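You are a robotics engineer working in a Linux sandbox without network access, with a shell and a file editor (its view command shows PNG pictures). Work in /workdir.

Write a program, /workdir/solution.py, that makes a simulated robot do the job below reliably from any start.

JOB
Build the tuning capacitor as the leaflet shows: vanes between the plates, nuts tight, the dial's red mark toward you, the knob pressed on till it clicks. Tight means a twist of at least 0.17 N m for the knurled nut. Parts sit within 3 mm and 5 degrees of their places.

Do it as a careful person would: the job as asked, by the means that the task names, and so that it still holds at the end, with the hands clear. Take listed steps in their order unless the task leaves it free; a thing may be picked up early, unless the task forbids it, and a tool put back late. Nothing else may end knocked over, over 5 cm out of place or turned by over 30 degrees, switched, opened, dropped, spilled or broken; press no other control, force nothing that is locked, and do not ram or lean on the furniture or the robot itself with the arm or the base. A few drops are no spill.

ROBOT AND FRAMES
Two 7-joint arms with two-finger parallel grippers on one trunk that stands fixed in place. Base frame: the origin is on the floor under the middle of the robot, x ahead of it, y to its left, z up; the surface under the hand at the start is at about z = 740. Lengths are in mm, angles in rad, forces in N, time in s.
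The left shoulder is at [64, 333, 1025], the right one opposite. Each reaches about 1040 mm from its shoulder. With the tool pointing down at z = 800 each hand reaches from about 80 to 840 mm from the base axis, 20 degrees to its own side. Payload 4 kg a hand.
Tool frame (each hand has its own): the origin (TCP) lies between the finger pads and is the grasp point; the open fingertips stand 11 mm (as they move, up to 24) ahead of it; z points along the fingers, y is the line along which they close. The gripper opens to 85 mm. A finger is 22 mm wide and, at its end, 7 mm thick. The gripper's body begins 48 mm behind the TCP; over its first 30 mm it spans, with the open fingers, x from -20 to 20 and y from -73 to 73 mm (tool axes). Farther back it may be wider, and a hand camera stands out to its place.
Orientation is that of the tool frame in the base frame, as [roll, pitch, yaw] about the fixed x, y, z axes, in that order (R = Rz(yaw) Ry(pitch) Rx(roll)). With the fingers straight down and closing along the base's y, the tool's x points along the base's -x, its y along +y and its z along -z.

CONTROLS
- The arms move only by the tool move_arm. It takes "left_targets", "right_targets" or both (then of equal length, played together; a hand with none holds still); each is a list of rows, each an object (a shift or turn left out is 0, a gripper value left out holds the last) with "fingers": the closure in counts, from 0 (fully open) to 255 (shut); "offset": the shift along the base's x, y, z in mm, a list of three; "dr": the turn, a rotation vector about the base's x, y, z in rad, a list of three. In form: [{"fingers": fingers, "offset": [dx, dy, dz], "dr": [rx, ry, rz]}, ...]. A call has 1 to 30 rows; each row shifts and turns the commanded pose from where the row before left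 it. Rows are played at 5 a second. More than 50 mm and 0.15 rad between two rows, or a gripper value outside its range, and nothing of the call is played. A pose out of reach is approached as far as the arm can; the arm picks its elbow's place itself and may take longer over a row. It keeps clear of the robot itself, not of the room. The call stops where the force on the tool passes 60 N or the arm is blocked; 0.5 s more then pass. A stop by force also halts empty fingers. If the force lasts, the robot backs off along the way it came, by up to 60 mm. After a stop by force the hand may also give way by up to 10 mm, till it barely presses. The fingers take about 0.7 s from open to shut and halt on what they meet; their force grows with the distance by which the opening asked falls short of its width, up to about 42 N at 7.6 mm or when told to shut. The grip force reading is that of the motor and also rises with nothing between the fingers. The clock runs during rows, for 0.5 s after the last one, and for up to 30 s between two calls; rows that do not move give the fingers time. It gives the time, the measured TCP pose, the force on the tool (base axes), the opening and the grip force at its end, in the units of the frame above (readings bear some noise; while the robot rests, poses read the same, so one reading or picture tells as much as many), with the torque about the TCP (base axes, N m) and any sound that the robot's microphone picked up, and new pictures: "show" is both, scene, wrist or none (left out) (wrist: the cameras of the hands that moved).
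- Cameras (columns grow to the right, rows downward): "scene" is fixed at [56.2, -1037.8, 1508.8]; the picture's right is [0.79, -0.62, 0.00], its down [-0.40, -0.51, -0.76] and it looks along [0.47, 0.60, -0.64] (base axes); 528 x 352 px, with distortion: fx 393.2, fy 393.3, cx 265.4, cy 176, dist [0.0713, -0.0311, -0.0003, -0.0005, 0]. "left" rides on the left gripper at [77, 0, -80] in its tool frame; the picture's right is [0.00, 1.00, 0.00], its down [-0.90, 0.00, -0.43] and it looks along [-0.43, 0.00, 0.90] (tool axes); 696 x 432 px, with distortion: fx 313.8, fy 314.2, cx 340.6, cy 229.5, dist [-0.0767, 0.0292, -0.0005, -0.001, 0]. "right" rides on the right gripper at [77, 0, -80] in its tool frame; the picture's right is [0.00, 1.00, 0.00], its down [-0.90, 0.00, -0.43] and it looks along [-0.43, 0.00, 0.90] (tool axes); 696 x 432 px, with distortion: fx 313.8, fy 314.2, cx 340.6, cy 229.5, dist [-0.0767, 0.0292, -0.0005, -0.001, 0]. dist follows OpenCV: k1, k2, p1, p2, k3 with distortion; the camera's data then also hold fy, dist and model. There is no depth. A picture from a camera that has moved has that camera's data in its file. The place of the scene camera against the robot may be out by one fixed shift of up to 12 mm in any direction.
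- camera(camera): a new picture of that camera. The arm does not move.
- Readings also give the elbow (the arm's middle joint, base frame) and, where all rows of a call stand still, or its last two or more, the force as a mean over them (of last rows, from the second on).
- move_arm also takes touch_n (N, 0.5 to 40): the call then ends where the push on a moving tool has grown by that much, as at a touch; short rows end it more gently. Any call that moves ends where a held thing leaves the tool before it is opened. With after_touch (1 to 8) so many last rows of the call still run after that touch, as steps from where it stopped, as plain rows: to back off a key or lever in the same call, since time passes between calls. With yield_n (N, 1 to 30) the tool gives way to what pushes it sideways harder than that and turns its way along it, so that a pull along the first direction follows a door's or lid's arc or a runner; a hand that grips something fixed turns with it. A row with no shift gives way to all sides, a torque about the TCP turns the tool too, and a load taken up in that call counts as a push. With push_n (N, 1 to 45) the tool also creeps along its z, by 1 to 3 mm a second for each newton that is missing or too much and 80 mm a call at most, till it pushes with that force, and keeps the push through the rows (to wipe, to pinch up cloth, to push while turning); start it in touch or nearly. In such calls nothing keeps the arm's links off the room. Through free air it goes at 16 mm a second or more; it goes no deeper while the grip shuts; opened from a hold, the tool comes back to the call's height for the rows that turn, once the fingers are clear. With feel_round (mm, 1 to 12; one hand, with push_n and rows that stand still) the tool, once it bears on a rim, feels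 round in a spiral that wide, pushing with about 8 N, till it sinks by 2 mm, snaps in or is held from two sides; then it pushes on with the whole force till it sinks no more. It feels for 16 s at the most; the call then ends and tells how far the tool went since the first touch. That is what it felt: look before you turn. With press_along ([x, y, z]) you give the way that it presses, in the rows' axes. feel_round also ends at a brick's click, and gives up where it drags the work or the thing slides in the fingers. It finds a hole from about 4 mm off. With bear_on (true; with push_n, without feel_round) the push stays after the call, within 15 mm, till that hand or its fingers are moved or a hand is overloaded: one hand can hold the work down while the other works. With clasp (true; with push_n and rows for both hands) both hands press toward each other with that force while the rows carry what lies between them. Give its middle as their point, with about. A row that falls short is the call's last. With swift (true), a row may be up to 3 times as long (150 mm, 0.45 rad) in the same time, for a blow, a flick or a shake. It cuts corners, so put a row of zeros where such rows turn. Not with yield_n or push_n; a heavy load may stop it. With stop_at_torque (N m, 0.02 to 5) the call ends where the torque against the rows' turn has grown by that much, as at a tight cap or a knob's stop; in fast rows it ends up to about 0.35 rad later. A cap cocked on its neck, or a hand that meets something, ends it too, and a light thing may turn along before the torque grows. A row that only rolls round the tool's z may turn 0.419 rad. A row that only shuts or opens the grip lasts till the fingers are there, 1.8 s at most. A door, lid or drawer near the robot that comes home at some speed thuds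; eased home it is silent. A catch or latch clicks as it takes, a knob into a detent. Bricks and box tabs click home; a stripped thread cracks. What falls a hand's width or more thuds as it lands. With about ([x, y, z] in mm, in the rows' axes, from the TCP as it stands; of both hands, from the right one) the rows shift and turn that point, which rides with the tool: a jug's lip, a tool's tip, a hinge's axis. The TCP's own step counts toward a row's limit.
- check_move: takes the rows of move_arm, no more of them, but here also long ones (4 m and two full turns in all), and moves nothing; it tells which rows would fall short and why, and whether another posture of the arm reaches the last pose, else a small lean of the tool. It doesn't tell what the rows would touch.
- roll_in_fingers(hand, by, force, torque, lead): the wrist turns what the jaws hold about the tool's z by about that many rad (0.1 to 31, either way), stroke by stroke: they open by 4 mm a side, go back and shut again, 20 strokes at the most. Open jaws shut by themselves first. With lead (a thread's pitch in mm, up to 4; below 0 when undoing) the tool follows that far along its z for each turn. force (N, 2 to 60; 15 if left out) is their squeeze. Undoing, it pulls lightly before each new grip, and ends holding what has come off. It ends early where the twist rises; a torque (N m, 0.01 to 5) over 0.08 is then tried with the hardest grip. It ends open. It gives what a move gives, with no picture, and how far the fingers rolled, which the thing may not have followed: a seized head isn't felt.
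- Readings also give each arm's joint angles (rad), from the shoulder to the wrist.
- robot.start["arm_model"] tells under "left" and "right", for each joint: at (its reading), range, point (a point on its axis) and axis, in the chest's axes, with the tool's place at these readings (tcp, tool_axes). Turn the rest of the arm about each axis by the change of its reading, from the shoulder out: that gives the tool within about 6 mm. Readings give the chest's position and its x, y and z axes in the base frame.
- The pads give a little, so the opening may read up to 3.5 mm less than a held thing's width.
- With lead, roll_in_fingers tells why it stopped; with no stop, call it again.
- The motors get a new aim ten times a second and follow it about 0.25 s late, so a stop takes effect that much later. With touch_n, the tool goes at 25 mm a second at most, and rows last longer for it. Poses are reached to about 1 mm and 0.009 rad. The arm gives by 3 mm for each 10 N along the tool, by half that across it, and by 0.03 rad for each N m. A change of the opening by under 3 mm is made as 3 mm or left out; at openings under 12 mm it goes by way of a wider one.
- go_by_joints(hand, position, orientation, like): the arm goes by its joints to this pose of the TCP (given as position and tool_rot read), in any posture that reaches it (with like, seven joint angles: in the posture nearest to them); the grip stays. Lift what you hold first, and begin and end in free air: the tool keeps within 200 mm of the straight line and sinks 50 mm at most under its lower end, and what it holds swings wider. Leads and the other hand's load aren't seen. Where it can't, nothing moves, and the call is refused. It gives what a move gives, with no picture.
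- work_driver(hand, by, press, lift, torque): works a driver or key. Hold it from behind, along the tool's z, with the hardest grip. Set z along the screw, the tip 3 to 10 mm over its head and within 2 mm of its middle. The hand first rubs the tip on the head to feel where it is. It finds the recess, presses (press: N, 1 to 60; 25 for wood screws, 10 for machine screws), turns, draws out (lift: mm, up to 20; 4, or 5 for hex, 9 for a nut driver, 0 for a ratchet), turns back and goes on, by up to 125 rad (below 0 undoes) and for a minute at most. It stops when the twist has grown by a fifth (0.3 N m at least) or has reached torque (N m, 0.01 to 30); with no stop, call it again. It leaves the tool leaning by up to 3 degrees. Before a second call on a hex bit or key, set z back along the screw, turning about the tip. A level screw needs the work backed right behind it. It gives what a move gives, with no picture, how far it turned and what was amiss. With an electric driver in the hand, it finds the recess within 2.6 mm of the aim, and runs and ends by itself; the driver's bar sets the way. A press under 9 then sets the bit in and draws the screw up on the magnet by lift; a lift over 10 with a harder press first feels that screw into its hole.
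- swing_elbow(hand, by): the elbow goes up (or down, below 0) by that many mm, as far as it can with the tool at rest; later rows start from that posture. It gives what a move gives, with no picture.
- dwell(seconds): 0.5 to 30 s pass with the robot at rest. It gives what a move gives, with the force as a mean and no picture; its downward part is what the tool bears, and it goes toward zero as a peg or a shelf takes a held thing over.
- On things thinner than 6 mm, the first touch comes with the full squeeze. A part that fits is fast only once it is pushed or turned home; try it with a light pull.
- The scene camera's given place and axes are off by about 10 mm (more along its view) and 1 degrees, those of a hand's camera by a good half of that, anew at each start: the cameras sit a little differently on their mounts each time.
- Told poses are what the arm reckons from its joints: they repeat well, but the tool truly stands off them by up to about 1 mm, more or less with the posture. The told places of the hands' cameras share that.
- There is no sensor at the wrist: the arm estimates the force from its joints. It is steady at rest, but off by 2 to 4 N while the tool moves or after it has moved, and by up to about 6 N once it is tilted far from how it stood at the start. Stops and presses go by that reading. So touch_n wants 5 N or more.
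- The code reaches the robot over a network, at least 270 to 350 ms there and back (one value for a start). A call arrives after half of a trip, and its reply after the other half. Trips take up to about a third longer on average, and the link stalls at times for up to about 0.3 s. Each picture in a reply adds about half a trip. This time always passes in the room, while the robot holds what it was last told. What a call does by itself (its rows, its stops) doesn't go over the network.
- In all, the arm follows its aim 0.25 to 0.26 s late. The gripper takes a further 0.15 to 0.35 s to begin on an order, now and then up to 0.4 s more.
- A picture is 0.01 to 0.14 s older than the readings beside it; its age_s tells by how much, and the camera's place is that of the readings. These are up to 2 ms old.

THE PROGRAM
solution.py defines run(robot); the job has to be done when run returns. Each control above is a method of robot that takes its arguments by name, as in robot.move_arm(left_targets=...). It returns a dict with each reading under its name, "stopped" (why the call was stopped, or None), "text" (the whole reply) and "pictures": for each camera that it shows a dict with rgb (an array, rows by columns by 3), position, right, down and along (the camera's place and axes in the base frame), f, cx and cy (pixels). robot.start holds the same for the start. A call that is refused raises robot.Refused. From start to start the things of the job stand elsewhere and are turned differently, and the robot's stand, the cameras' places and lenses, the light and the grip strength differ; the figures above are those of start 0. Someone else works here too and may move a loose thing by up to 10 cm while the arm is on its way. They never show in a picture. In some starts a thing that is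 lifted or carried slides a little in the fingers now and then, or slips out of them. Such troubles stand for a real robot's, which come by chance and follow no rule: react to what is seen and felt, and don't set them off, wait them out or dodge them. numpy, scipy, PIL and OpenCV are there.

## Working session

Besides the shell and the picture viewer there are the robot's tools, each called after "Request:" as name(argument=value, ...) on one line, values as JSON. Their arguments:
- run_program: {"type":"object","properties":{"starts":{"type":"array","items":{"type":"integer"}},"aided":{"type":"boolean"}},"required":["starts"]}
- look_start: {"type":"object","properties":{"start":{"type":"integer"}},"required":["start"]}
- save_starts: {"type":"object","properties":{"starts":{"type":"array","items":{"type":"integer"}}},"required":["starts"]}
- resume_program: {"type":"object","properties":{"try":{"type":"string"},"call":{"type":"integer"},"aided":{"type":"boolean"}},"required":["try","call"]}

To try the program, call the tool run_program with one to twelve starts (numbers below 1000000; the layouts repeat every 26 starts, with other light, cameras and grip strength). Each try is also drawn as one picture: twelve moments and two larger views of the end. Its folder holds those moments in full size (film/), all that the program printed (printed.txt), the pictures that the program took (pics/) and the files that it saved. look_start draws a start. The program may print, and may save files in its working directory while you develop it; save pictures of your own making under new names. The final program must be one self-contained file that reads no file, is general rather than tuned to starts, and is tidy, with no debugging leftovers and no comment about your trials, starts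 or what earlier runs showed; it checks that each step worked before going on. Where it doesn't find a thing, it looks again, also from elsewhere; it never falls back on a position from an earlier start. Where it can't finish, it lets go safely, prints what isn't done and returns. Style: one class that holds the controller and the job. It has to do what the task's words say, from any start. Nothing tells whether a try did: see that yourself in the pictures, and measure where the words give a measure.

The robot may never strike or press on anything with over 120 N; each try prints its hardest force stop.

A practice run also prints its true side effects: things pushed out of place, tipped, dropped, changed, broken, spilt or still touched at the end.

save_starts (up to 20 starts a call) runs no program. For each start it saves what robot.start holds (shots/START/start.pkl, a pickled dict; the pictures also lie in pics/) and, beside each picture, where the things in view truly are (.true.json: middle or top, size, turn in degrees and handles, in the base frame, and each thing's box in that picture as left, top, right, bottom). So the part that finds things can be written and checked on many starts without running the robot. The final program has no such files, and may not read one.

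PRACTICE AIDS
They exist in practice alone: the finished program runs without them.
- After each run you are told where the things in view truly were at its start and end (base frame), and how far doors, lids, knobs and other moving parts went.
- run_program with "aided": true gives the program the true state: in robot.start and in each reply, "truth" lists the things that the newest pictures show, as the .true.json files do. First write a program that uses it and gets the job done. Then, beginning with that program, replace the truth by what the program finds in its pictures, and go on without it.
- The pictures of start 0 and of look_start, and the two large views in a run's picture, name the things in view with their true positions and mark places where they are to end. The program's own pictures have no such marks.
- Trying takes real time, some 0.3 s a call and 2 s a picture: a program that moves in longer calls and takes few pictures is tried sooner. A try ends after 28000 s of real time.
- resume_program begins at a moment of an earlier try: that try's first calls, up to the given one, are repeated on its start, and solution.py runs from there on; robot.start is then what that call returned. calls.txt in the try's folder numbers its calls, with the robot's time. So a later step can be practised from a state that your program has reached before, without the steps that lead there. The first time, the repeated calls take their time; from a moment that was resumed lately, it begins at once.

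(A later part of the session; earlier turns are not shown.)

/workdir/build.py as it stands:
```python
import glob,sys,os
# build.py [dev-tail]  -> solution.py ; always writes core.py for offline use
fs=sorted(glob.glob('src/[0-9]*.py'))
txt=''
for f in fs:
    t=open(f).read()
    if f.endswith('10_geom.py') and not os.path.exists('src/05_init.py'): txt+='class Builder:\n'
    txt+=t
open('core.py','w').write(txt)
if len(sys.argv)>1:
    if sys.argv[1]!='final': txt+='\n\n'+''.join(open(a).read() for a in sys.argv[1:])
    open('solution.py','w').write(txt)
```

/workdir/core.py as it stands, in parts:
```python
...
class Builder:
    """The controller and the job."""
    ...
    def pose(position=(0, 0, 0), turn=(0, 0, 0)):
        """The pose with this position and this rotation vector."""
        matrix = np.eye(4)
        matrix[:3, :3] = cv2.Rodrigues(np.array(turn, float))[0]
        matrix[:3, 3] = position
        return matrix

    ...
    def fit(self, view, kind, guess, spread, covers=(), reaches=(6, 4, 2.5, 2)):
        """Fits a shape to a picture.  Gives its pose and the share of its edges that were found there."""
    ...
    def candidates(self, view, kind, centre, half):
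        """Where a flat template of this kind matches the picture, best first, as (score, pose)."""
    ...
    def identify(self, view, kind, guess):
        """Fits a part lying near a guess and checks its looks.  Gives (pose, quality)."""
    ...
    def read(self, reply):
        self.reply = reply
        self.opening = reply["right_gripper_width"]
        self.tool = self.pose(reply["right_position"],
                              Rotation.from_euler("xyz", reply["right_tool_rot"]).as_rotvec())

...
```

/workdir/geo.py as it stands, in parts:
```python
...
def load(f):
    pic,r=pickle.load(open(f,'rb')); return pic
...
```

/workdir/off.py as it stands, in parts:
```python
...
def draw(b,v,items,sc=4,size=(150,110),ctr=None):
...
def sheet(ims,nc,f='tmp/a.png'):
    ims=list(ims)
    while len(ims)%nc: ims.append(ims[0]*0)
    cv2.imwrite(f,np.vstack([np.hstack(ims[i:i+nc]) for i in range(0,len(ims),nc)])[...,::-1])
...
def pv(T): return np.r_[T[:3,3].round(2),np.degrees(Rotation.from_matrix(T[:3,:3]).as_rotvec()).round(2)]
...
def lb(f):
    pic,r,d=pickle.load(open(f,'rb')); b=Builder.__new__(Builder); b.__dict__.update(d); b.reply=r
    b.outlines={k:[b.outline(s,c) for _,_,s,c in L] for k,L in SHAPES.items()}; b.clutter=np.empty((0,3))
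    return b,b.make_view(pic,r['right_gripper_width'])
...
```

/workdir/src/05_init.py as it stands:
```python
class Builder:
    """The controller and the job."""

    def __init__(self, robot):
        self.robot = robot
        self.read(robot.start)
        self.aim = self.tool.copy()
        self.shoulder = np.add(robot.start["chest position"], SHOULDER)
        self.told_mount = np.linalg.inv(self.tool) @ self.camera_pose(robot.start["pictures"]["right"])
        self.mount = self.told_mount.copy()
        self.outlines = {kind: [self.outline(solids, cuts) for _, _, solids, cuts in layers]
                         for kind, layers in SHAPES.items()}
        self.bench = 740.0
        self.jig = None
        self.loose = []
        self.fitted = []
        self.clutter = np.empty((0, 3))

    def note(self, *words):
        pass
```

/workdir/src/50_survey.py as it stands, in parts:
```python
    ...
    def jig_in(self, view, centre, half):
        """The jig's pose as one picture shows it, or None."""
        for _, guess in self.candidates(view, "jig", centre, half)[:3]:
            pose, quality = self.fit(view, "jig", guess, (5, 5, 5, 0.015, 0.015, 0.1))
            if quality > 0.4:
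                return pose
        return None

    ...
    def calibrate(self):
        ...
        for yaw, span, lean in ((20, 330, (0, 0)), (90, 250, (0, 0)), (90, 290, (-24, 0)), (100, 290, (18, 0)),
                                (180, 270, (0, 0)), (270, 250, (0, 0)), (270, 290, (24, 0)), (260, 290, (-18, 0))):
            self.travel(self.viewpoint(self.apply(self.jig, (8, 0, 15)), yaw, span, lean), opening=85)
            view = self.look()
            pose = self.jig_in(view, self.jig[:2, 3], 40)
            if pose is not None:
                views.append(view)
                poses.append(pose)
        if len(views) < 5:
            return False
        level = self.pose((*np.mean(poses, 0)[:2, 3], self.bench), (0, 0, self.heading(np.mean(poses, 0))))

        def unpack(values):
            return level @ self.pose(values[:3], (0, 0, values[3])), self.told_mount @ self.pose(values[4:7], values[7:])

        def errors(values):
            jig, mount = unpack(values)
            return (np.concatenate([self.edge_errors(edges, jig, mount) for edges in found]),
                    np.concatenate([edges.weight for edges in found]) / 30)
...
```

Request:
run_program(starts=[0,1,2,3,4,5,6,7,8,9,10,11])

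```text
start 0: the program crashed; ended at 36 s after 19 calls; force stops 0; side effects: none; picture: runs/008_start0/film.png
truly, at the start (base frame, mm): stator plate middle [449.0, -380.0, 745.0], turned -79.0 degrees; rotor vane middle [428.0, -633.0, 745.0], turned -116.0 degrees; stator plate middle [352.0, -306.0, 745.0], turned -72.0 degrees; rotor vane middle [354.0, -602.0, 745.0], turned -122.0 degrees; stator plate middle [517.0, -376.0, 745.0], turned -92.0 degrees; rotor vane middle [542.0, -636.0, 745.0], turned -112.0 degrees; stator plate middle [494.0, -242.0, 745.0], turned -67.0 degrees; rotor vane middle [473.0, -718.0, 745.0], turned -86.0 degrees; stator plate middle [618.0, -406.0, 745.0], turned -80.0 degrees; rotor vane middle [620.0, -646.0, 745.0], turned -57.0 degrees; stator plate middle [614.0, -252.0, 745.0], turned -74.0 degrees; ceramic bridge middle [419.0, -497.0, 746.0], turned 80.0 degrees; tuning dial middle [606.0, -722.0, 745.0], turned 2.0 degrees; knurled nut middle [400.0, -718.0, 748.0], turned 102.0 degrees; knurled nut middle [533.0, -778.0, 748.0], turned 104.0 degrees; tuning knob middle [665.0, -781.0, 749.0], turned 20.0 degrees
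truly, at the end (base frame, mm): stator plate middle [449.0, -380.0, 745.0], turned -79.0 degrees; rotor vane middle [428.0, -633.0, 745.0], turned -116.0 degrees; stator plate middle [352.0, -306.0, 745.0], turned -72.0 degrees; rotor vane middle [354.0, -602.0, 745.0], turned -122.0 degrees; stator plate middle [517.0, -376.0, 745.0], turned -92.0 degrees; rotor vane middle [542.0, -636.0, 745.0], turned -112.0 degrees; stator plate middle [494.0, -242.0, 745.0], turned -67.0 degrees; rotor vane middle [473.0, -718.0, 745.0], turned -86.0 degrees; stator plate middle [618.0, -406.0, 745.0], turned -80.0 degrees; rotor vane middle [620.0, -646.0, 745.0], turned -57.0 degrees; stator plate middle [614.0, -252.0, 745.0], turned -74.0 degrees; ceramic bridge middle [419.0, -497.0, 746.0], turned 80.0 degrees; tuning dial middle [606.0, -722.0, 745.0], turned 2.0 degrees; knurled nut middle [400.0, -718.0, 748.0], turned 102.0 degrees; knurled nut middle [533.0, -778.0, 748.0], turned 104.0 degrees; tuning knob middle [665.0, -781.0, 749.0], turned 20.0 degrees
[17 t29] calibrated 8 [ 0.1   0.11 -0.45 -0.   -3.46 -4.23 -2.93 -0.02  0.01  0.01] [ 525.87 -520.22  739.55    0.      0.      0.06] 0.20
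Traceback (most recent call last):
  File "solution.py", line 611, in run
    b.survey(); b.save('state.pkl')
    ~~~~~~~~^^
  File "solution.py", line 555, in survey
    views.append(self.look())
                 ~~~~~~~~~^^
  File "solution.py", line 598, in look
    pickle.dump((pic,{k:v for k,v in self.reply.items() if k!='pictures'},{k:v for k,v in self.__dict__.items() if k not in('robot','reply','outlines','clutter')}),open('v%03d.pkl'%self.calls,'wb'))
    ~~~~~~~~~~~^^^^^^^^^^^^^^^^^^^^^^^^^^^^^^^^^^^^^^^^^^^^^^^^^^^^^^^^^^^^^^^^^^^^^^^^^^^^^^^^^^^^^^^^^^^^^^^^^^^^^^^^^^^^^^^^^^^^^^^^^^^^^^^^^^^^^^^^^^^^^^^^^^^^^^^^^^^^^^^^^^^^^^^^^^^^^^^^^^^^^^^
AttributeError: Can't get local object 'run.<locals>.<lambda>'

start 1: the program crashed; ended at 37 s after 19 calls; force stops 0; side effects: none; picture: runs/008_start1/film.png
truly, at the start (base frame, mm): stator plate middle [365.0, -428.0, 745.0], turned -121.0 degrees; rotor vane middle [476.0, -631.0, 745.0], turned -99.0 degrees; stator plate middle [445.0, -341.0, 745.0], turned -91.0 degrees; rotor vane middle [444.0, -707.0, 745.0], turned -96.0 degrees; stator plate middle [505.0, -402.0, 745.0], turned -94.0 degrees; rotor vane middle [535.0, -632.0, 745.0], turned -85.0 degrees; stator plate middle [538.0, -274.0, 745.0], turned 105.0 degrees; rotor vane middle [536.0, -713.0, 745.0], turned -71.0 degrees; stator plate middle [582.0, -393.0, 745.0], turned -120.0 degrees; rotor vane middle [655.0, -511.0, 745.0], turned -58.0 degrees; stator plate middle [707.0, -281.0, 745.0], turned -73.0 degrees; ceramic bridge middle [397.0, -587.0, 746.0], turned 89.0 degrees; tuning dial middle [676.0, -696.0, 745.0], turned 6.0 degrees; knurled nut middle [400.0, -788.0, 748.0], turned -21.0 degrees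; knurled nut middle [503.0, -838.0, 748.0], turned 115.0 degrees; tuning knob middle [566.0, -781.0, 749.0], turned 100.0 degrees
truly, at the end (base frame, mm): stator plate middle [365.0, -428.0, 745.0], turned -121.0 degrees; rotor vane middle [476.0, -631.0, 745.0], turned -99.0 degrees; stator plate middle [445.0, -341.0, 745.0], turned -91.0 degrees; rotor vane middle [444.0, -707.0, 745.0], turned -96.0 degrees; stator plate middle [505.0, -402.0, 745.0], turned -94.0 degrees; rotor vane middle [535.0, -632.0, 745.0], turned -85.0 degrees; stator plate middle [538.0, -274.0, 745.0], turned 105.0 degrees; rotor vane middle [536.0, -713.0, 745.0], turned -71.0 degrees; stator plate middle [582.0, -393.0, 745.0], turned -120.0 degrees; rotor vane middle [655.0, -511.0, 745.0], turned -58.0 degrees; stator plate middle [707.0, -281.0, 745.0], turned -73.0 degrees; ceramic bridge middle [397.0, -587.0, 746.0], turned 89.0 degrees; tuning dial middle [676.0, -696.0, 745.0], turned 6.0 degrees; knurled nut middle [400.0, -788.0, 748.0], turned -21.0 degrees; knurled nut middle [503.0, -838.0, 748.0], turned 115.0 degrees; tuning knob middle [566.0, -781.0, 749.0], turned 100.0 degrees
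[17 t29] calibrated 8 [-0.08 -0.89 -0.94  0.01  3.25 -2.72 -6.45  0.01  0.01 -0.01] [ 525.5  -520.72  739.06    0.      0.      0.2 ] 0.23
Traceback (most recent call last):
  File "solution.py", line 611, in run
    b.survey(); b.save('state.pkl')
    ~~~~~~~~^^
  File "solution.py", line 555, in survey
    views.append(self.look())
                 ~~~~~~~~~^^
  File "solution.py", line 598, in look
    pickle.dump((pic,{k:v for k,v in self.reply.items() if k!='pictures'},{k:v for k,v in self.__dict__.items() if k not in('robot','reply','outlines','clutter')}),open('v%03d.pkl'%self.calls,'wb'))
    ~~~~~~~~~~~^^^^^^^^^^^^^^^^^^^^^^^^^^^^^^^^^^^^^^^^^^^^^^^^^^^^^^^^^^^^^^^^^^^^^^^^^^^^^^^^^^^^^^^^^^^^^^^^^^^^^^^^^^^^^^^^^^^^^^^^^^^^^^^^^^^^^^^^^^^^^^^^^^^^^^^^^^^^^^^^^^^^^^^^^^^^^^^^^^^^^^^
AttributeError: Can't get local object 'run.<locals>.<lambda>'

start 2: the program crashed; ended at 35 s after 19 calls; force stops 0; side effects: none; picture: runs/008_start2/film.png
truly, at the start (base frame, mm): stator plate middle [403.0, -384.0, 745.0], turned 89.0 degrees; rotor vane middle [401.0, -482.0, 745.0], turned -63.0 degrees; stator plate middle [460.0, -265.0, 745.0], turned -115.0 degrees; rotor vane middle [468.0, -606.0, 745.0], turned -84.0 degrees; stator plate middle [536.0, -328.0, 745.0], turned -83.0 degrees; rotor vane middle [539.0, -581.0, 745.0], turned -67.0 degrees; stator plate middle [537.0, -200.0, 745.0], turned -90.0 degrees; rotor vane middle [508.0, -684.0, 745.0], turned -114.0 degrees; stator plate middle [629.0, -351.0, 745.0], turned -75.0 degrees; rotor vane middle [611.0, -579.0, 745.0], turned -80.0 degrees; stator plate middle [739.0, -249.0, 745.0], turned -68.0 degrees; ceramic bridge middle [625.0, -484.0, 746.0], turned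 -76.0 degrees; tuning dial middle [575.0, -701.0, 745.0], turned -3.0 degrees; knurled nut middle [390.0, -741.0, 748.0], turned 24.0 degrees; knurled nut middle [409.0, -620.0, 748.0], turned 117.0 degrees; tuning knob middle [548.0, -759.0, 749.0], turned 80.0 degrees
truly, at the end (base frame, mm): stator plate middle [403.0, -384.0, 745.0], turned 89.0 degrees; rotor vane middle [401.0, -482.0, 745.0], turned -63.0 degrees; stator plate middle [460.0, -265.0, 745.0], turned -115.0 degrees; rotor vane middle [468.0, -606.0, 745.0], turned -84.0 degrees; stator plate middle [536.0, -328.0, 745.0], turned -83.0 degrees; rotor vane middle [539.0, -581.0, 745.0], turned -67.0 degrees; stator plate middle [537.0, -200.0, 745.0], turned -90.0 degrees; rotor vane middle [508.0, -684.0, 745.0], turned -114.0 degrees; stator plate middle [629.0, -351.0, 745.0], turned -75.0 degrees; rotor vane middle [611.0, -579.0, 745.0], turned -80.0 degrees; stator plate middle [739.0, -249.0, 745.0], turned -68.0 degrees; ceramic bridge middle [625.0, -484.0, 746.0], turned -76.0 degrees; tuning dial middle [575.0, -701.0, 745.0], turned -3.0 degrees; knurled nut middle [390.0, -741.0, 748.0], turned 24.0 degrees; knurled nut middle [409.0, -620.0, 748.0], turned 117.0 degrees; cube relay middle [571.0, -96.0, 773.0], turned -90.0 degrees
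[17 t28] calibrated 8 [-0.32  0.1  -1.04  0.    3.21  2.3  -3.42  0.01  0.01 -0.  ] [ 526.15 -470.12  738.96    0.      0.      0.54] 0.26
Traceback (most recent call last):
  File "solution.py", line 611, in run
    b.survey(); b.save('state.pkl')
    ~~~~~~~~^^
  File "solution.py", line 555, in survey
    views.append(self.look())
                 ~~~~~~~~~^^
  File "solution.py", line 598, in look
    pickle.dump((pic,{k:v for k,v in self.reply.items() if k!='pictures'},{k:v for k,v in self.__dict__.items() if k not in('robot','reply','outlines','clutter')}),open('v%03d.pkl'%self.calls,'wb'))
    ~~~~~~~~~~~^^^^^^^^^^^^^^^^^^^^^^^^^^^^^^^^^^^^^^^^^^^^^^^^^^^^^^^^^^^^^^^^^^^^^^^^^^^^^^^^^^^^^^^^^^^^^^^^^^^^^^^^^^^^^^^^^^^^^^^^^^^^^^^^^^^^^^^^^^^^^^^^^^^^^^^^^^^^^^^^^^^^^^^^^^^^^^^^^^^^^^^
AttributeError: Can't get local object 'run.<locals>.<lambda>'

start 3: the program crashed; ended at 36 s after 19 calls; force stops 0; side effects: none; picture: runs/008_start3/film.png
truly, at the start (base frame, mm): stator plate middle [532.0, -321.0, 745.0], turned -89.0 degrees; rotor vane middle [434.0, -567.0, 745.0], turned -69.0 degrees; stator plate middle [393.0, -261.0, 745.0], turned -106.0 degrees; rotor vane middle [522.0, -634.0, 745.0], turned -86.0 degrees; stator plate middle [598.0, -328.0, 745.0], turned -93.0 degrees; rotor vane middle [689.0, -446.0, 745.0], turned -51.0 degrees; stator plate middle [521.0, -201.0, 745.0], turned -86.0 degrees; rotor vane middle [592.0, -676.0, 745.0], turned -90.0 degrees; stator plate middle [687.0, -338.0, 745.0], turned -72.0 degrees; rotor vane middle [646.0, -592.0, 745.0], turned -102.0 degrees; stator plate middle [691.0, -222.0, 745.0], turned -87.0 degrees; ceramic bridge middle [440.0, -390.0, 746.0], turned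 104.0 degrees; tuning dial middle [724.0, -684.0, 745.0], turned -8.0 degrees; knurled nut middle [449.0, -633.0, 748.0], turned 63.0 degrees; knurled nut middle [480.0, -776.0, 748.0], turned 67.0 degrees; tuning knob middle [560.0, -777.0, 749.0], turned 65.0 degrees
truly, at the end (base frame, mm): stator plate middle [532.0, -321.0, 745.0], turned -89.0 degrees; rotor vane middle [434.0, -567.0, 745.0], turned -69.0 degrees; stator plate middle [393.0, -261.0, 745.0], turned -106.0 degrees; rotor vane middle [522.0, -634.0, 745.0], turned -86.0 degrees; stator plate middle [598.0, -328.0, 745.0], turned -93.0 degrees; rotor vane middle [689.0, -446.0, 745.0], turned -51.0 degrees; stator plate middle [521.0, -201.0, 745.0], turned -86.0 degrees; rotor vane middle [592.0, -676.0, 745.0], turned -90.0 degrees; stator plate middle [687.0, -338.0, 745.0], turned -72.0 degrees; rotor vane middle [646.0, -592.0, 745.0], turned -102.0 degrees; stator plate middle [691.0, -222.0, 745.0], turned -87.0 degrees; ceramic bridge middle [440.0, -390.0, 746.0], turned 104.0 degrees; tuning dial middle [724.0, -684.0, 745.0], turned -8.0 degrees; knurled nut middle [449.0, -633.0, 748.0], turned 63.0 degrees; knurled nut middle [480.0, -776.0, 748.0], turned 67.0 degrees; tuning knob middle [560.0, -777.0, 749.0], turned 65.0 degrees
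[17 t29] calibrated 8 [ 0.05 -0.25 -0.48  0.01 -0.57 -2.83  7.35  0.    0.01 -0.  ] [ 574.49 -470.1   739.52    0.      0.      0.17] 0.25
Traceback (most recent call last):
  File "solution.py", line 611, in run
    b.survey(); b.save('state.pkl')
    ~~~~~~~~^^
  File "solution.py", line 555, in survey
    views.append(self.look())
                 ~~~~~~~~~^^
  File "solution.py", line 598, in look
    pickle.dump((pic,{k:v for k,v in self.reply.items() if k!='pictures'},{k:v for k,v in self.__dict__.items() if k not in('robot','reply','outlines','clutter')}),open('v%03d.pkl'%self.calls,'wb'))
    ~~~~~~~~~~~^^^^^^^^^^^^^^^^^^^^^^^^^^^^^^^^^^^^^^^^^^^^^^^^^^^^^^^^^^^^^^^^^^^^^^^^^^^^^^^^^^^^^^^^^^^^^^^^^^^^^^^^^^^^^^^^^^^^^^^^^^^^^^^^^^^^^^^^^^^^^^^^^^^^^^^^^^^^^^^^^^^^^^^^^^^^^^^^^^^^^^^
AttributeError: Can't get local object 'run.<locals>.<lambda>'

start 4: the program crashed; ended at 37 s after 19 calls; force stops 0; side effects: none; picture: runs/008_start4/film.png
truly, at the start (base frame, mm): stator plate middle [505.0, -357.0, 745.0], turned -96.0 degrees; rotor vane middle [502.0, -568.0, 745.0], turned -111.0 degrees; stator plate middle [407.0, -304.0, 745.0], turned -125.0 degrees; rotor vane middle [391.0, -579.0, 745.0], turned -130.0 degrees; stator plate middle [573.0, -334.0, 745.0], turned -102.0 degrees; rotor vane middle [688.0, -474.0, 745.0], turned -97.0 degrees; stator plate middle [516.0, -194.0, 745.0], turned -107.0 degrees; rotor vane middle [577.0, -656.0, 745.0], turned -110.0 degrees; stator plate middle [672.0, -355.0, 745.0], turned 107.0 degrees; rotor vane middle [635.0, -571.0, 745.0], turned 69.0 degrees; stator plate middle [655.0, -207.0, 745.0], turned -59.0 degrees; ceramic bridge middle [411.0, -430.0, 746.0],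 turned 125.0 degrees; tuning dial middle [708.0, -583.0, 745.0], turned -27.0 degrees; knurled nut middle [529.0, -787.0, 748.0], turned 111.0 degrees; knurled nut middle [683.0, -763.0, 748.0], turned 82.0 degrees; tuning knob middle [771.0, -690.0, 749.0], turned 84.0 degrees
truly, at the end (base frame, mm): stator plate middle [505.0, -357.0, 745.0], turned -96.0 degrees; rotor vane middle [502.0, -568.0, 745.0], turned -111.0 degrees; stator plate middle [407.0, -304.0, 745.0], turned -125.0 degrees; rotor vane middle [391.0, -579.0, 745.0], turned -130.0 degrees; stator plate middle [573.0, -334.0, 745.0], turned -102.0 degrees; rotor vane middle [688.0, -474.0, 745.0], turned -97.0 degrees; stator plate middle [516.0, -194.0, 745.0], turned -107.0 degrees; rotor vane middle [577.0, -656.0, 745.0], turned -110.0 degrees; stator plate middle [672.0, -355.0, 745.0], turned 107.0 degrees; rotor vane middle [635.0, -571.0, 745.0], turned 69.0 degrees; stator plate middle [655.0, -207.0, 745.0], turned -59.0 degrees; ceramic bridge middle [411.0, -430.0, 746.0], turned 125.0 degrees; tuning dial middle [708.0, -583.0, 745.0], turned -27.0 degrees; knurled nut middle [529.0, -787.0, 748.0], turned 111.0 degrees; knurled nut middle [683.0, -763.0, 748.0], turned 82.0 degrees; tuning knob middle [771.0, -690.0, 749.0], turned 84.0 degrees
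[17 t30] calibrated 8 [-0.12 -0.18 -0.96 -0.    3.09  0.55 -2.64 -0.01 -0.    0.  ] [ 574.77 -469.24  739.04    0.      0.      0.39] 0.27
Traceback (most recent call last):
  File "solution.py", line 611, in run
    b.survey(); b.save('state.pkl')
    ~~~~~~~~^^
  File "solution.py", line 555, in survey
    views.append(self.look())
                 ~~~~~~~~~^^
  File "solution.py", line 598, in look
    pickle.dump((pic,{k:v for k,v in self.reply.items() if k!='pictures'},{k:v for k,v in self.__dict__.items() if k not in('robot','reply','outlines','clutter')}),open('v%03d.pkl'%self.calls,'wb'))
    ~~~~~~~~~~~^^^^^^^^^^^^^^^^^^^^^^^^^^^^^^^^^^^^^^^^^^^^^^^^^^^^^^^^^^^^^^^^^^^^^^^^^^^^^^^^^^^^^^^^^^^^^^^^^^^^^^^^^^^^^^^^^^^^^^^^^^^^^^^^^^^^^^^^^^^^^^^^^^^^^^^^^^^^^^^^^^^^^^^^^^^^^^^^^^^^^^^
AttributeError: Can't get local object 'run.<locals>.<lambda>'

start 5: the program crashed; ended at 38 s after 19 calls; force stops 0; side effects: none; picture: runs/008_start5/film.png
truly, at the start (base frame, mm): stator plate middle [444.0, -360.0, 745.0], turned -68.0 degrees; rotor vane middle [460.0, -598.0, 745.0], turned -67.0 degrees; stator plate middle [451.0, -222.0, 745.0], turned -87.0 degrees; rotor vane middle [530.0, -663.0, 745.0], turned -90.0 degrees; stator plate middle [592.0, -333.0, 745.0], turned -86.0 degrees; rotor vane middle [567.0, -584.0, 745.0], turned -59.0 degrees; stator plate middle [546.0, -187.0, 745.0], turned -82.0 degrees; rotor vane middle [599.0, -686.0, 745.0], turned -93.0 degrees; stator plate middle [707.0, -412.0, 745.0], turned -92.0 degrees; rotor vane middle [694.0, -593.0, 745.0], turned 172.0 degrees; stator plate middle [613.0, -205.0, 745.0], turned -103.0 degrees; ceramic bridge middle [403.0, -489.0, 746.0], turned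 25.0 degrees; tuning dial middle [674.0, -675.0, 745.0], turned -25.0 degrees; knurled nut middle [425.0, -759.0, 748.0], turned 127.0 degrees; knurled nut middle [524.0, -773.0, 748.0], turned 73.0 degrees; tuning knob middle [654.0, -742.0, 749.0], turned 77.0 degrees
truly, at the end (base frame, mm): stator plate middle [444.0, -360.0, 745.0], turned -68.0 degrees; rotor vane middle [460.0, -598.0, 745.0], turned -67.0 degrees; stator plate middle [451.0, -222.0, 745.0], turned -87.0 degrees; rotor vane middle [530.0, -663.0, 745.0], turned -90.0 degrees; stator plate middle [592.0, -333.0, 745.0], turned -86.0 degrees; rotor vane middle [567.0, -584.0, 745.0], turned -59.0 degrees; stator plate middle [546.0, -187.0, 745.0], turned -82.0 degrees; rotor vane middle [599.0, -686.0, 745.0], turned -93.0 degrees; stator plate middle [707.0, -412.0, 745.0], turned -92.0 degrees; rotor vane middle [694.0, -593.0, 745.0], turned 172.0 degrees; stator plate middle [613.0, -205.0, 745.0], turned -103.0 degrees; ceramic bridge middle [403.0, -489.0, 746.0], turned 25.0 degrees; tuning dial middle [674.0, -675.0, 745.0], turned -25.0 degrees; knurled nut middle [425.0, -759.0, 748.0], turned 127.0 degrees; yellow resistor plug middle [565.0, -96.0, 765.0], turned -90.0 degrees; cube relay middle [621.0, -96.0, 773.0], turned -90.0 degrees
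[17 t30] calibrated 8 [-0.17 -0.19 -0.3   0.   -4.61 -7.32  6.9   0.01  0.01  0.  ] [ 574.05 -469.8   739.7     0.      0.     -0.07] 0.22
Traceback (most recent call last):
  File "solution.py", line 611, in run
    b.survey(); b.save('state.pkl')
    ~~~~~~~~^^
  File "solution.py", line 555, in survey
    views.append(self.look())
                 ~~~~~~~~~^^
  File "solution.py", line 598, in look
    pickle.dump((pic,{k:v for k,v in self.reply.items() if k!='pictures'},{k:v for k,v in self.__dict__.items() if k not in('robot','reply','outlines','clutter')}),open('v%03d.pkl'%self.calls,'wb'))
    ~~~~~~~~~~~^^^^^^^^^^^^^^^^^^^^^^^^^^^^^^^^^^^^^^^^^^^^^^^^^^^^^^^^^^^^^^^^^^^^^^^^^^^^^^^^^^^^^^^^^^^^^^^^^^^^^^^^^^^^^^^^^^^^^^^^^^^^^^^^^^^^^^^^^^^^^^^^^^^^^^^^^^^^^^^^^^^^^^^^^^^^^^^^^^^^^^^
AttributeError: Can't get local object 'run.<locals>.<lambda>'

start 6: the program crashed; ended at 36 s after 19 calls; force stops 0; side effects: none; picture: runs/008_start6/film.png
truly, at the start (base frame, mm): stator plate middle [451.0, -333.0, 745.0], turned -58.0 degrees; rotor vane middle [434.0, -467.0, 745.0], turned -88.0 degrees; stator plate middle [484.0, -191.0, 745.0], turned -120.0 degrees; rotor vane middle [521.0, -703.0, 745.0], turned -108.0 degrees; stator plate middle [568.0, -344.0, 745.0], turned -78.0 degrees; rotor vane middle [497.0, -568.0, 745.0], turned -84.0 degrees; stator plate middle [584.0, -190.0, 745.0], turned -66.0 degrees; rotor vane middle [588.0, -681.0, 745.0], turned 1.0 degrees; stator plate middle [655.0, -327.0, 745.0], turned -89.0 degrees; rotor vane middle [639.0, -582.0, 745.0], turned -71.0 degrees; stator plate middle [689.0, -189.0, 745.0], turned -63.0 degrees; ceramic bridge middle [678.0, -432.0, 746.0], turned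 -14.0 degrees; tuning dial middle [666.0, -698.0, 745.0], turned 12.0 degrees; knurled nut middle [434.0, -740.0, 748.0], turned 117.0 degrees; knurled nut middle [539.0, -787.0, 748.0], turned 100.0 degrees; tuning knob middle [646.0, -766.0, 749.0], turned 80.0 degrees
truly, at the end (base frame, mm): stator plate middle [451.0, -333.0, 745.0], turned -58.0 degrees; rotor vane middle [434.0, -467.0, 745.0], turned -88.0 degrees; stator plate middle [484.0, -191.0, 745.0], turned -120.0 degrees; rotor vane middle [521.0, -703.0, 745.0], turned -108.0 degrees; stator plate middle [568.0, -344.0, 745.0], turned -78.0 degrees; rotor vane middle [497.0, -568.0, 745.0], turned -84.0 degrees; stator plate middle [584.0, -190.0, 745.0], turned -66.0 degrees; rotor vane middle [588.0, -681.0, 745.0], turned 1.0 degrees; stator plate middle [655.0, -327.0, 745.0], turned -89.0 degrees; rotor vane middle [639.0, -582.0, 745.0], turned -71.0 degrees; stator plate middle [689.0, -189.0, 745.0], turned -63.0 degrees; ceramic bridge middle [678.0, -432.0, 746.0], turned -14.0 degrees; tuning dial middle [666.0, -698.0, 745.0], turned 12.0 degrees; knurled nut middle [434.0, -740.0, 748.0], turned 117.0 degrees; knurled nut middle [539.0, -787.0, 748.0], turned 100.0 degrees; tuning knob middle [646.0, -766.0, 749.0], turned 80.0 degrees
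[17 t28] calibrated 8 [ 0.04  0.02 -0.65  0.   -0.8  -1.65  3.24 -0.01 -0.   -0.01] [ 573.96 -468.91  739.35    0.      0.      0.23] 0.24
Traceback (most recent call last):
  File "solution.py", line 611, in run
    b.survey(); b.save('state.pkl')
    ~~~~~~~~^^
  File "solution.py", line 555, in survey
    views.append(self.look())
                 ~~~~~~~~~^^
  File "solution.py", line 598, in look
    pickle.dump((pic,{k:v for k,v in self.reply.items() if k!='pictures'},{k:v for k,v in self.__dict__.items() if k not in('robot','reply','outlines','clutter')}),open('v%03d.pkl'%self.calls,'wb'))
    ~~~~~~~~~~~^^^^^^^^^^^^^^^^^^^^^^^^^^^^^^^^^^^^^^^^^^^^^^^^^^^^^^^^^^^^^^^^^^^^^^^^^^^^^^^^^^^^^^^^^^^^^^^^^^^^^^^^^^^^^^^^^^^^^^^^^^^^^^^^^^^^^^^^^^^^^^^^^^^^^^^^^^^^^^^^^^^^^^^^^^^^^^^^^^^^^^^
AttributeError: Can't get local object 'run.<locals>.<lambda>'

start 7: the program crashed; ended at 36 s after 19 calls; force stops 0; side effects: none; picture: runs/008_start7/film.png
truly, at the start (base frame, mm): stator plate middle [477.0, -418.0, 745.0], turned -107.0 degrees; rotor vane middle [448.0, -585.0, 745.0], turned -81.0 degrees; stator plate middle [522.0, -196.0, 745.0], turned -82.0 degrees; rotor vane middle [523.0, -646.0, 745.0], turned -96.0 degrees; stator plate middle [565.0, -326.0, 745.0], turned -107.0 degrees; rotor vane middle [589.0, -599.0, 745.0], turned -90.0 degrees; stator plate middle [592.0, -206.0, 745.0], turned -91.0 degrees; rotor vane middle [579.0, -707.0, 745.0], turned -88.0 degrees; stator plate middle [658.0, -329.0, 745.0], turned 5.0 degrees; rotor vane middle [701.0, -580.0, 745.0], turned -94.0 degrees; stator plate middle [661.0, -228.0, 745.0], turned -72.0 degrees; ceramic bridge middle [707.0, -485.0, 746.0], turned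 -85.0 degrees; tuning dial middle [695.0, -665.0, 745.0], turned 24.0 degrees; knurled nut middle [388.0, -659.0, 748.0], turned 112.0 degrees; knurled nut middle [503.0, -735.0, 748.0], turned 67.0 degrees; tuning knob middle [672.0, -729.0, 749.0], turned 85.0 degrees
truly, at the end (base frame, mm): stator plate middle [477.0, -418.0, 745.0], turned -107.0 degrees; rotor vane middle [448.0, -585.0, 745.0], turned -81.0 degrees; stator plate middle [522.0, -196.0, 745.0], turned -82.0 degrees; rotor vane middle [523.0, -646.0, 745.0], turned -96.0 degrees; stator plate middle [565.0, -326.0, 745.0], turned -107.0 degrees; rotor vane middle [589.0, -599.0, 745.0], turned -90.0 degrees; stator plate middle [592.0, -206.0, 745.0], turned -91.0 degrees; rotor vane middle [579.0, -707.0, 745.0], turned -88.0 degrees; stator plate middle [658.0, -329.0, 745.0], turned 5.0 degrees; rotor vane middle [701.0, -580.0, 745.0], turned -94.0 degrees; stator plate middle [661.0, -228.0, 745.0], turned -72.0 degrees; ceramic bridge middle [707.0, -485.0, 746.0], turned -85.0 degrees; tuning dial middle [695.0, -665.0, 745.0], turned 24.0 degrees; knurled nut middle [388.0, -659.0, 748.0], turned 112.0 degrees; knurled nut middle [503.0, -735.0, 748.0], turned 67.0 degrees; tuning knob middle [672.0, -729.0, 749.0], turned 85.0 degrees
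[17 t28] calibrated 8 [ 0.32 -0.7  -0.38 -0.   -2.67 -4.39 -6.59 -0.    0.01  0.  ] [ 573.67 -469.45  739.62    0.      0.      0.09] 0.21
Traceback (most recent call last):
  File "solution.py", line 611, in run
    b.survey(); b.save('state.pkl')
    ~~~~~~~~^^
  File "solution.py", line 555, in survey
    views.append(self.look())
                 ~~~~~~~~~^^
  File "solution.py", line 598, in look
    pickle.dump((pic,{k:v for k,v in self.reply.items() if k!='pictures'},{k:v for k,v in self.__dict__.items() if k not in('robot','reply','outlines','clutter')}),open('v%03d.pkl'%self.calls,'wb'))
    ~~~~~~~~~~~^^^^^^^^^^^^^^^^^^^^^^^^^^^^^^^^^^^^^^^^^^^^^^^^^^^^^^^^^^^^^^^^^^^^^^^^^^^^^^^^^^^^^^^^^^^^^^^^^^^^^^^^^^^^^^^^^^^^^^^^^^^^^^^^^^^^^^^^^^^^^^^^^^^^^^^^^^^^^^^^^^^^^^^^^^^^^^^^^^^^^^^
AttributeError: Can't get local object 'run.<locals>.<lambda>'

start 8: the program crashed; ended at 37 s after 19 calls; force stops 0; side effects: none; picture: runs/008_start8/film.png
truly, at the start (base frame, mm): stator plate middle [516.0, -389.0, 745.0], turned -79.0 degrees; rotor vane middle [495.0, -607.0, 745.0], turned -105.0 degrees; stator plate middle [495.0, -271.0, 745.0], turned -84.0 degrees; rotor vane middle [456.0, -734.0, 745.0], turned -117.0 degrees; stator plate middle [603.0, -398.0, 745.0], turned -91.0 degrees; rotor vane middle [578.0, -624.0, 745.0], turned -78.0 degrees; stator plate middle [569.0, -266.0, 745.0], turned -86.0 degrees; rotor vane middle [543.0, -733.0, 745.0], turned -64.0 degrees; stator plate middle [694.0, -438.0, 745.0], turned -68.0 degrees; rotor vane middle [690.0, -545.0, 745.0], turned -81.0 degrees; stator plate middle [711.0, -272.0, 745.0], turned 77.0 degrees; ceramic bridge middle [458.0, -509.0, 746.0], turned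 -115.0 degrees; tuning dial middle [678.0, -693.0, 745.0], turned 135.0 degrees; knurled nut middle [509.0, -817.0, 748.0], turned 65.0 degrees; knurled nut middle [704.0, -799.0, 748.0], turned 102.0 degrees; tuning knob middle [606.0, -747.0, 749.0], turned 104.0 degrees
truly, at the end (base frame, mm): stator plate middle [516.0, -389.0, 745.0], turned -79.0 degrees; rotor vane middle [495.0, -607.0, 745.0], turned -105.0 degrees; stator plate middle [495.0, -271.0, 745.0], turned -84.0 degrees; rotor vane middle [456.0, -734.0, 745.0], turned -117.0 degrees; stator plate middle [603.0, -398.0, 745.0], turned -91.0 degrees; rotor vane middle [578.0, -624.0, 745.0], turned -78.0 degrees; stator plate middle [569.0, -266.0, 745.0], turned -86.0 degrees; rotor vane middle [543.0, -733.0, 745.0], turned -64.0 degrees; stator plate middle [694.0, -438.0, 745.0], turned -68.0 degrees; rotor vane middle [690.0, -545.0, 745.0], turned -81.0 degrees; stator plate middle [711.0, -272.0, 745.0], turned 77.0 degrees; ceramic bridge middle [458.0, -509.0, 746.0], turned -115.0 degrees; tuning dial middle [678.0, -693.0, 745.0], turned 135.0 degrees; knurled nut middle [509.0, -817.0, 748.0], turned 65.0 degrees; knurled nut middle [704.0, -799.0, 748.0], turned 102.0 degrees; tuning knob middle [606.0, -747.0, 749.0], turned 104.0 degrees
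[17 t29] calibrated 8 [-0.36  0.11 -0.17  0.01  0.31  0.51  5.12 -0.01  0.01 -0.  ] [ 575.89 -519.93  739.83    0.      0.      0.29] 0.24
Traceback (most recent call last):
  File "solution.py", line 611, in run
    b.survey(); b.save('state.pkl')
    ~~~~~~~~^^
  File "solution.py", line 555, in survey
    views.append(self.look())
                 ~~~~~~~~~^^
  File "solution.py", line 598, in look
    pickle.dump((pic,{k:v for k,v in self.reply.items() if k!='pictures'},{k:v for k,v in self.__dict__.items() if k not in('robot','reply','outlines','clutter')}),open('v%03d.pkl'%self.calls,'wb'))
    ~~~~~~~~~~~^^^^^^^^^^^^^^^^^^^^^^^^^^^^^^^^^^^^^^^^^^^^^^^^^^^^^^^^^^^^^^^^^^^^^^^^^^^^^^^^^^^^^^^^^^^^^^^^^^^^^^^^^^^^^^^^^^^^^^^^^^^^^^^^^^^^^^^^^^^^^^^^^^^^^^^^^^^^^^^^^^^^^^^^^^^^^^^^^^^^^^^
AttributeError: Can't get local object 'run.<locals>.<lambda>'

start 9: the program crashed; ended at 35 s after 19 calls; force stops 0; side effects: none; picture: runs/008_start9/film.png
truly, at the start (base frame, mm): stator plate middle [415.0, -430.0, 745.0], turned -106.0 degrees; rotor vane middle [418.0, -537.0, 745.0], turned -73.0 degrees; stator plate middle [443.0, -281.0, 745.0], turned -118.0 degrees; rotor vane middle [482.0, -658.0, 745.0], turned -78.0 degrees; stator plate middle [595.0, -334.0, 745.0], turned -102.0 degrees; rotor vane middle [571.0, -576.0, 745.0], turned -92.0 degrees; stator plate middle [592.0, -205.0, 745.0], turned -77.0 degrees; rotor vane middle [597.0, -651.0, 745.0], turned -94.0 degrees; stator plate middle [685.0, -328.0, 745.0], turned -73.0 degrees; rotor vane middle [682.0, -558.0, 745.0], turned -84.0 degrees; stator plate middle [709.0, -205.0, 745.0], turned -104.0 degrees; ceramic bridge middle [714.0, -457.0, 746.0], turned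 -85.0 degrees; tuning dial middle [690.0, -676.0, 745.0], turned -6.0 degrees; knurled nut middle [384.0, -705.0, 748.0], turned 72.0 degrees; knurled nut middle [523.0, -742.0, 748.0], turned 95.0 degrees; tuning knob middle [667.0, -744.0, 749.0], turned 32.0 degrees
truly, at the end (base frame, mm): stator plate middle [415.0, -430.0, 745.0], turned -106.0 degrees; rotor vane middle [418.0, -537.0, 745.0], turned -73.0 degrees; stator plate middle [443.0, -281.0, 745.0], turned -118.0 degrees; rotor vane middle [482.0, -658.0, 745.0], turned -78.0 degrees; stator plate middle [595.0, -334.0, 745.0], turned -102.0 degrees; rotor vane middle [571.0, -576.0, 745.0], turned -92.0 degrees; stator plate middle [592.0, -205.0, 745.0], turned -77.0 degrees; rotor vane middle [597.0, -651.0, 745.0], turned -94.0 degrees; stator plate middle [685.0, -328.0, 745.0], turned -73.0 degrees; rotor vane middle [682.0, -558.0, 745.0], turned -84.0 degrees; stator plate middle [709.0, -205.0, 745.0], turned -104.0 degrees; ceramic bridge middle [714.0, -457.0, 746.0], turned -85.0 degrees; tuning dial middle [690.0, -676.0, 745.0], turned -6.0 degrees; knurled nut middle [384.0, -705.0, 748.0], turned 72.0 degrees; knurled nut middle [523.0, -742.0, 748.0], turned 95.0 degrees; tuning knob middle [667.0, -744.0, 749.0], turned 32.0 degrees
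[17 t28] calibrated 8 [ 0.1   0.09 -0.52 -0.01 -0.5  -1.75  5.17 -0.   -0.01  0.  ] [ 575.99 -470.29  739.48    0.      0.      0.09] 0.29
Traceback (most recent call last):
  File "solution.py", line 611, in run
    b.survey(); b.save('state.pkl')
    ~~~~~~~~^^
  File "solution.py", line 555, in survey
    views.append(self.look())
                 ~~~~~~~~~^^
  File "solution.py", line 598, in look
    pickle.dump((pic,{k:v for k,v in self.reply.items() if k!='pictures'},{k:v for k,v in self.__dict__.items() if k not in('robot','reply','outlines','clutter')}),open('v%03d.pkl'%self.calls,'wb'))
    ~~~~~~~~~~~^^^^^^^^^^^^^^^^^^^^^^^^^^^^^^^^^^^^^^^^^^^^^^^^^^^^^^^^^^^^^^^^^^^^^^^^^^^^^^^^^^^^^^^^^^^^^^^^^^^^^^^^^^^^^^^^^^^^^^^^^^^^^^^^^^^^^^^^^^^^^^^^^^^^^^^^^^^^^^^^^^^^^^^^^^^^^^^^^^^^^^^
AttributeError: Can't get local object 'run.<locals>.<lambda>'

start 10: the program crashed; ended at 36 s after 19 calls; force stops 0; side effects: none; picture: runs/008_start10/film.png
truly, at the start (base frame, mm): stator plate middle [524.0, -351.0, 745.0], turned -89.0 degrees; rotor vane middle [448.0, -548.0, 745.0], turned -74.0 degrees; stator plate middle [521.0, -239.0, 745.0], turned -95.0 degrees; rotor vane middle [521.0, -706.0, 745.0], turned -93.0 degrees; stator plate middle [586.0, -342.0, 745.0], turned -85.0 degrees; rotor vane middle [576.0, -591.0, 745.0], turned -54.0 degrees; stator plate middle [596.0, -205.0, 745.0], turned -78.0 degrees; rotor vane middle [600.0, -682.0, 745.0], turned 23.0 degrees; stator plate middle [679.0, -369.0, 745.0], turned -93.0 degrees; rotor vane middle [655.0, -585.0, 745.0], turned -85.0 degrees; stator plate middle [703.0, -241.0, 745.0], turned -61.0 degrees; ceramic bridge middle [449.0, -426.0, 746.0], turned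 -104.0 degrees; tuning dial middle [677.0, -653.0, 745.0], turned -90.0 degrees; knurled nut middle [424.0, -705.0, 748.0], turned 62.0 degrees; knurled nut middle [566.0, -769.0, 748.0], turned -58.0 degrees; tuning knob middle [677.0, -752.0, 749.0], turned 87.0 degrees
truly, at the end (base frame, mm): stator plate middle [524.0, -351.0, 745.0], turned -89.0 degrees; rotor vane middle [448.0, -548.0, 745.0], turned -74.0 degrees; stator plate middle [521.0, -239.0, 745.0], turned -95.0 degrees; rotor vane middle [521.0, -706.0, 745.0], turned -93.0 degrees; stator plate middle [586.0, -342.0, 745.0], turned -85.0 degrees; rotor vane middle [576.0, -591.0, 745.0], turned -54.0 degrees; stator plate middle [596.0, -205.0, 745.0], turned -78.0 degrees; rotor vane middle [600.0, -682.0, 745.0], turned 23.0 degrees; stator plate middle [679.0, -369.0, 745.0], turned -93.0 degrees; rotor vane middle [655.0, -585.0, 745.0], turned -85.0 degrees; stator plate middle [703.0, -241.0, 745.0], turned -61.0 degrees; ceramic bridge middle [449.0, -426.0, 746.0], turned -104.0 degrees; tuning dial middle [677.0, -653.0, 745.0], turned -90.0 degrees; knurled nut middle [424.0, -705.0, 748.0], turned 62.0 degrees; knurled nut middle [566.0, -769.0, 748.0], turned -58.0 degrees; tuning knob middle [677.0, -752.0, 749.0], turned 87.0 degrees
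[17 t29] calibrated 8 [ 0.04  0.05 -0.38  0.   -0.1  -0.31  0.14 -0.01 -0.   -0.01] [ 575.42 -469.91  739.62    0.      0.      0.09] 0.20
Traceback (most recent call last):
  File "solution.py", line 611, in run
    b.survey(); b.save('state.pkl')
    ~~~~~~~~^^
  File "solution.py", line 555, in survey
    views.append(self.look())
                 ~~~~~~~~~^^
  File "solution.py", line 598, in look
    pickle.dump((pic,{k:v for k,v in self.reply.items() if k!='pictures'},{k:v for k,v in self.__dict__.items() if k not in('robot','reply','outlines','clutter')}),open('v%03d.pkl'%self.calls,'wb'))
    ~~~~~~~~~~~^^^^^^^^^^^^^^^^^^^^^^^^^^^^^^^^^^^^^^^^^^^^^^^^^^^^^^^^^^^^^^^^^^^^^^^^^^^^^^^^^^^^^^^^^^^^^^^^^^^^^^^^^^^^^^^^^^^^^^^^^^^^^^^^^^^^^^^^^^^^^^^^^^^^^^^^^^^^^^^^^^^^^^^^^^^^^^^^^^^^^^^
AttributeError: Can't get local object 'run.<locals>.<lambda>'

start 11: the program crashed; ended at 37 s after 19 calls; force stops 0; side effects: none; picture: runs/008_start11/film.png
truly, at the start (base frame, mm): stator plate middle [511.0, -337.0, 745.0], turned -103.0 degrees; rotor vane middle [473.0, -501.0, 745.0], turned -108.0 degrees; stator plate middle [440.0, -219.0, 745.0], turned -127.0 degrees; rotor vane middle [405.0, -626.0, 745.0], turned -74.0 degrees; stator plate middle [592.0, -342.0, 745.0], turned -89.0 degrees; rotor vane middle [533.0, -608.0, 745.0], turned -76.0 degrees; stator plate middle [545.0, -191.0, 745.0], turned -68.0 degrees; rotor vane middle [517.0, -689.0, 745.0], turned -73.0 degrees; stator plate middle [671.0, -368.0, 745.0], turned 137.0 degrees; rotor vane middle [703.0, -517.0, 745.0], turned -93.0 degrees; stator plate middle [630.0, -204.0, 745.0], turned -109.0 degrees; ceramic bridge middle [421.0, -350.0, 746.0],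 turned -116.0 degrees; tuning dial middle [587.0, -692.0, 745.0], turned -65.0 degrees; knurled nut middle [449.0, -745.0, 748.0], turned -175.0 degrees; knurled nut middle [506.0, -782.0, 748.0], turned 109.0 degrees; tuning knob middle [593.0, -627.0, 749.0], turned 81.0 degrees
truly, at the end (base frame, mm): stator plate middle [511.0, -337.0, 745.0], turned -103.0 degrees; rotor vane middle [473.0, -501.0, 745.0], turned -108.0 degrees; stator plate middle [440.0, -219.0, 745.0], turned -127.0 degrees; rotor vane middle [405.0, -626.0, 745.0], turned -74.0 degrees; stator plate middle [592.0, -342.0, 745.0], turned -89.0 degrees; rotor vane middle [533.0, -608.0, 745.0], turned -76.0 degrees; stator plate middle [545.0, -191.0, 745.0], turned -68.0 degrees; rotor vane middle [517.0, -689.0, 745.0], turned -73.0 degrees; stator plate middle [671.0, -368.0, 745.0], turned 137.0 degrees; rotor vane middle [703.0, -517.0, 745.0], turned -93.0 degrees; stator plate middle [630.0, -204.0, 745.0], turned -109.0 degrees; ceramic bridge middle [421.0, -350.0, 746.0], turned -116.0 degrees; tuning dial middle [587.0, -692.0, 745.0], turned -65.0 degrees; knurled nut middle [449.0, -745.0, 748.0], turned -175.0 degrees; knurled nut middle [506.0, -782.0, 748.0], turned 109.0 degrees; tuning knob middle [593.0, -627.0, 749.0], turned 81.0 degrees
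[17 t30] calibrated 8 [ 0.09 -0.47 -0.63 -0.   -3.13 -2.7   1.15 -0.01  0.    0.01] [ 574.11 -469.11  739.37    0.      0.     -0.06] 0.22
Traceback (most recent call last):
  File "solution.py", line 611, in run
    b.survey(); b.save('state.pkl')
    ~~~~~~~~^^
  File "solution.py", line 555, in survey
    views.append(self.look())
                 ~~~~~~~~~^^
  File "solution.py", line 598, in look
    pickle.dump((pic,{k:v for k,v in self.reply.items() if k!='pictures'},{k:v for k,v in self.__dict__.items() if k not in('robot','reply','outlines','clutter')}),open('v%03d.pkl'%self.calls,'wb'))
    ~~~~~~~~~~~^^^^^^^^^^^^^^^^^^^^^^^^^^^^^^^^^^^^^^^^^^^^^^^^^^^^^^^^^^^^^^^^^^^^^^^^^^^^^^^^^^^^^^^^^^^^^^^^^^^^^^^^^^^^^^^^^^^^^^^^^^^^^^^^^^^^^^^^^^^^^^^^^^^^^^^^^^^^^^^^^^^^^^^^^^^^^^^^^^^^^^^
AttributeError: Can't get local object 'run.<locals>.<lambda>'
```

```bash
cd /workdir; python3 - <<'E'
s=open('src/50_survey.py').read()
s=s.replace('''        if len(views) < 5:
            return False
        level =''','''        return len(views) >= 5 and self.adjust(views, poses)

    def adjust(self, views, poses):
        """Fits the jig's pose and the camera's mount to all pictures at once.  Tells whether they agree."""
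        level =''')
open('src/50_survey.py','w').write(s)
E
python3 build.py; cat > mkset.py <<'E'
from off import *
import re,os
names={'stator plate':'plate','rotor vane':'vane','ceramic bridge':'bridge','knurled nut':'nut','tuning dial':'dial','tuning knob':'knob'}
def truth(s):
    th={}
    for f in glob.glob(f'shots/{s%26}/pics/*.true.json'):
        for t in json.load(open(f))['things']:
            if t['name'] in names:
                k=names[t['name']]; a=np.radians(t['yaw']+90); off={'vane':-9,'bridge':8.5}.get(k,0)
                th[(k,tuple(t['centre']))]=(k,Builder.pose((t['centre'][0]+off*np.cos(a),t['centre'][1]+off*np.sin(a),740),(0,0,a)))
    return list(th.values())
if __name__=='__main__':
    D=[]
    for d in sorted(glob.glob('runs/008_*'))+sorted(glob.glob('runs/007_*')):
        s=int(d.split('start')[1]); fs=[f for f in sorted(glob.glob(d+'/v*.pkl')) if os.path.getsize(f)>1e5 and not ('008' in d and 'v019' in f)]
        b,_=lb(fs[0]); vs=[lb(f)[1] for f in fs]
        b.adjust(vs[:8],[b.jig_in(v,b.jig[:2,3],40) for v in vs[:8]])
        for f in (fs[8:] if '007' in d else [fs[i] for i in (0,1,2,5,6)]): D.append((f,s,b.mount,b.jig))
    pickle.dump(D,open('set1.pkl','wb')); print(len(D))
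E
python3 mkset.py; python3 - <<'E'
from mkset import *
b,v=lb('runs/007_start0/v023.pkl')
c=b.candidates(v,'knob',(560,-780),280); print([(round(s,2),pv(p)[:2]) for s,p in c])
ims=[]
for s,g in c[:1]:
    p,q=b.fit(v,'knob',g,(4,4,.3,0,0,0)); print(pv(p),q,b.identify(v,'knob',g)); ims+=[draw(b,v,[('knob',g)],6,(70,70)),draw(b,v,[('knob',p)],6,(70,70))]
ims.append(draw(b,v,[('knob',b.pose((665.6,-781,739.7)))],6,(70,70)))
sheet(ims,3)
print([(k,pv(p)) for k,p in truth(0) if k in('vane','bridge')])
E
```

```text
71
[(1.0, array([ 660., -790.])), (1.0, array([ 534., -780.])), (0.99, array([ 602., -732.])), (0.77, array([ 404., -722.])), (0.75, array([ 406., -546.])), (0.62, array([ 560., -586.])), (0.61, array([ 766., -722.])), (0.61, array([ 506., -584.]))]
[ 657.11 -789.92  739.68    0.      0.      0.  ] 0.43103448275862066 (array([[   1.        ,    0.        ,    0.        ,  657.11435086],
       [   0.        ,    1.        ,    0.        , -789.91626249],
       [   0.        ,    0.        ,    1.        ,  739.67784024],
       [   0.        ,    0.        ,    0.        ,    1.        ]]), 0.43103448275862066)
[('vane', array([ 419.91, -629.05,  740.  ,    0.  ,    0.  ,  -26.  ])), ('vane', array([ 346.37, -597.23,  740.  ,    0.  ,    0.  ,  -32.  ])), ('vane', array([ 533.66, -632.63,  740.  ,    0.  ,    0.  ,  -22.  ])), ('vane', array([ 464.02, -718.63,  740.  ,    0.  ,    0.  ,    4.  ])), ('vane', array([ 612.45, -650.9 ,  740.  ,    0.  ,    0.  ,   33.  ])), ('bridge', array([ 410.63, -495.52,  740.  ,    0.  ,    0.  ,  170.  ]))]
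```

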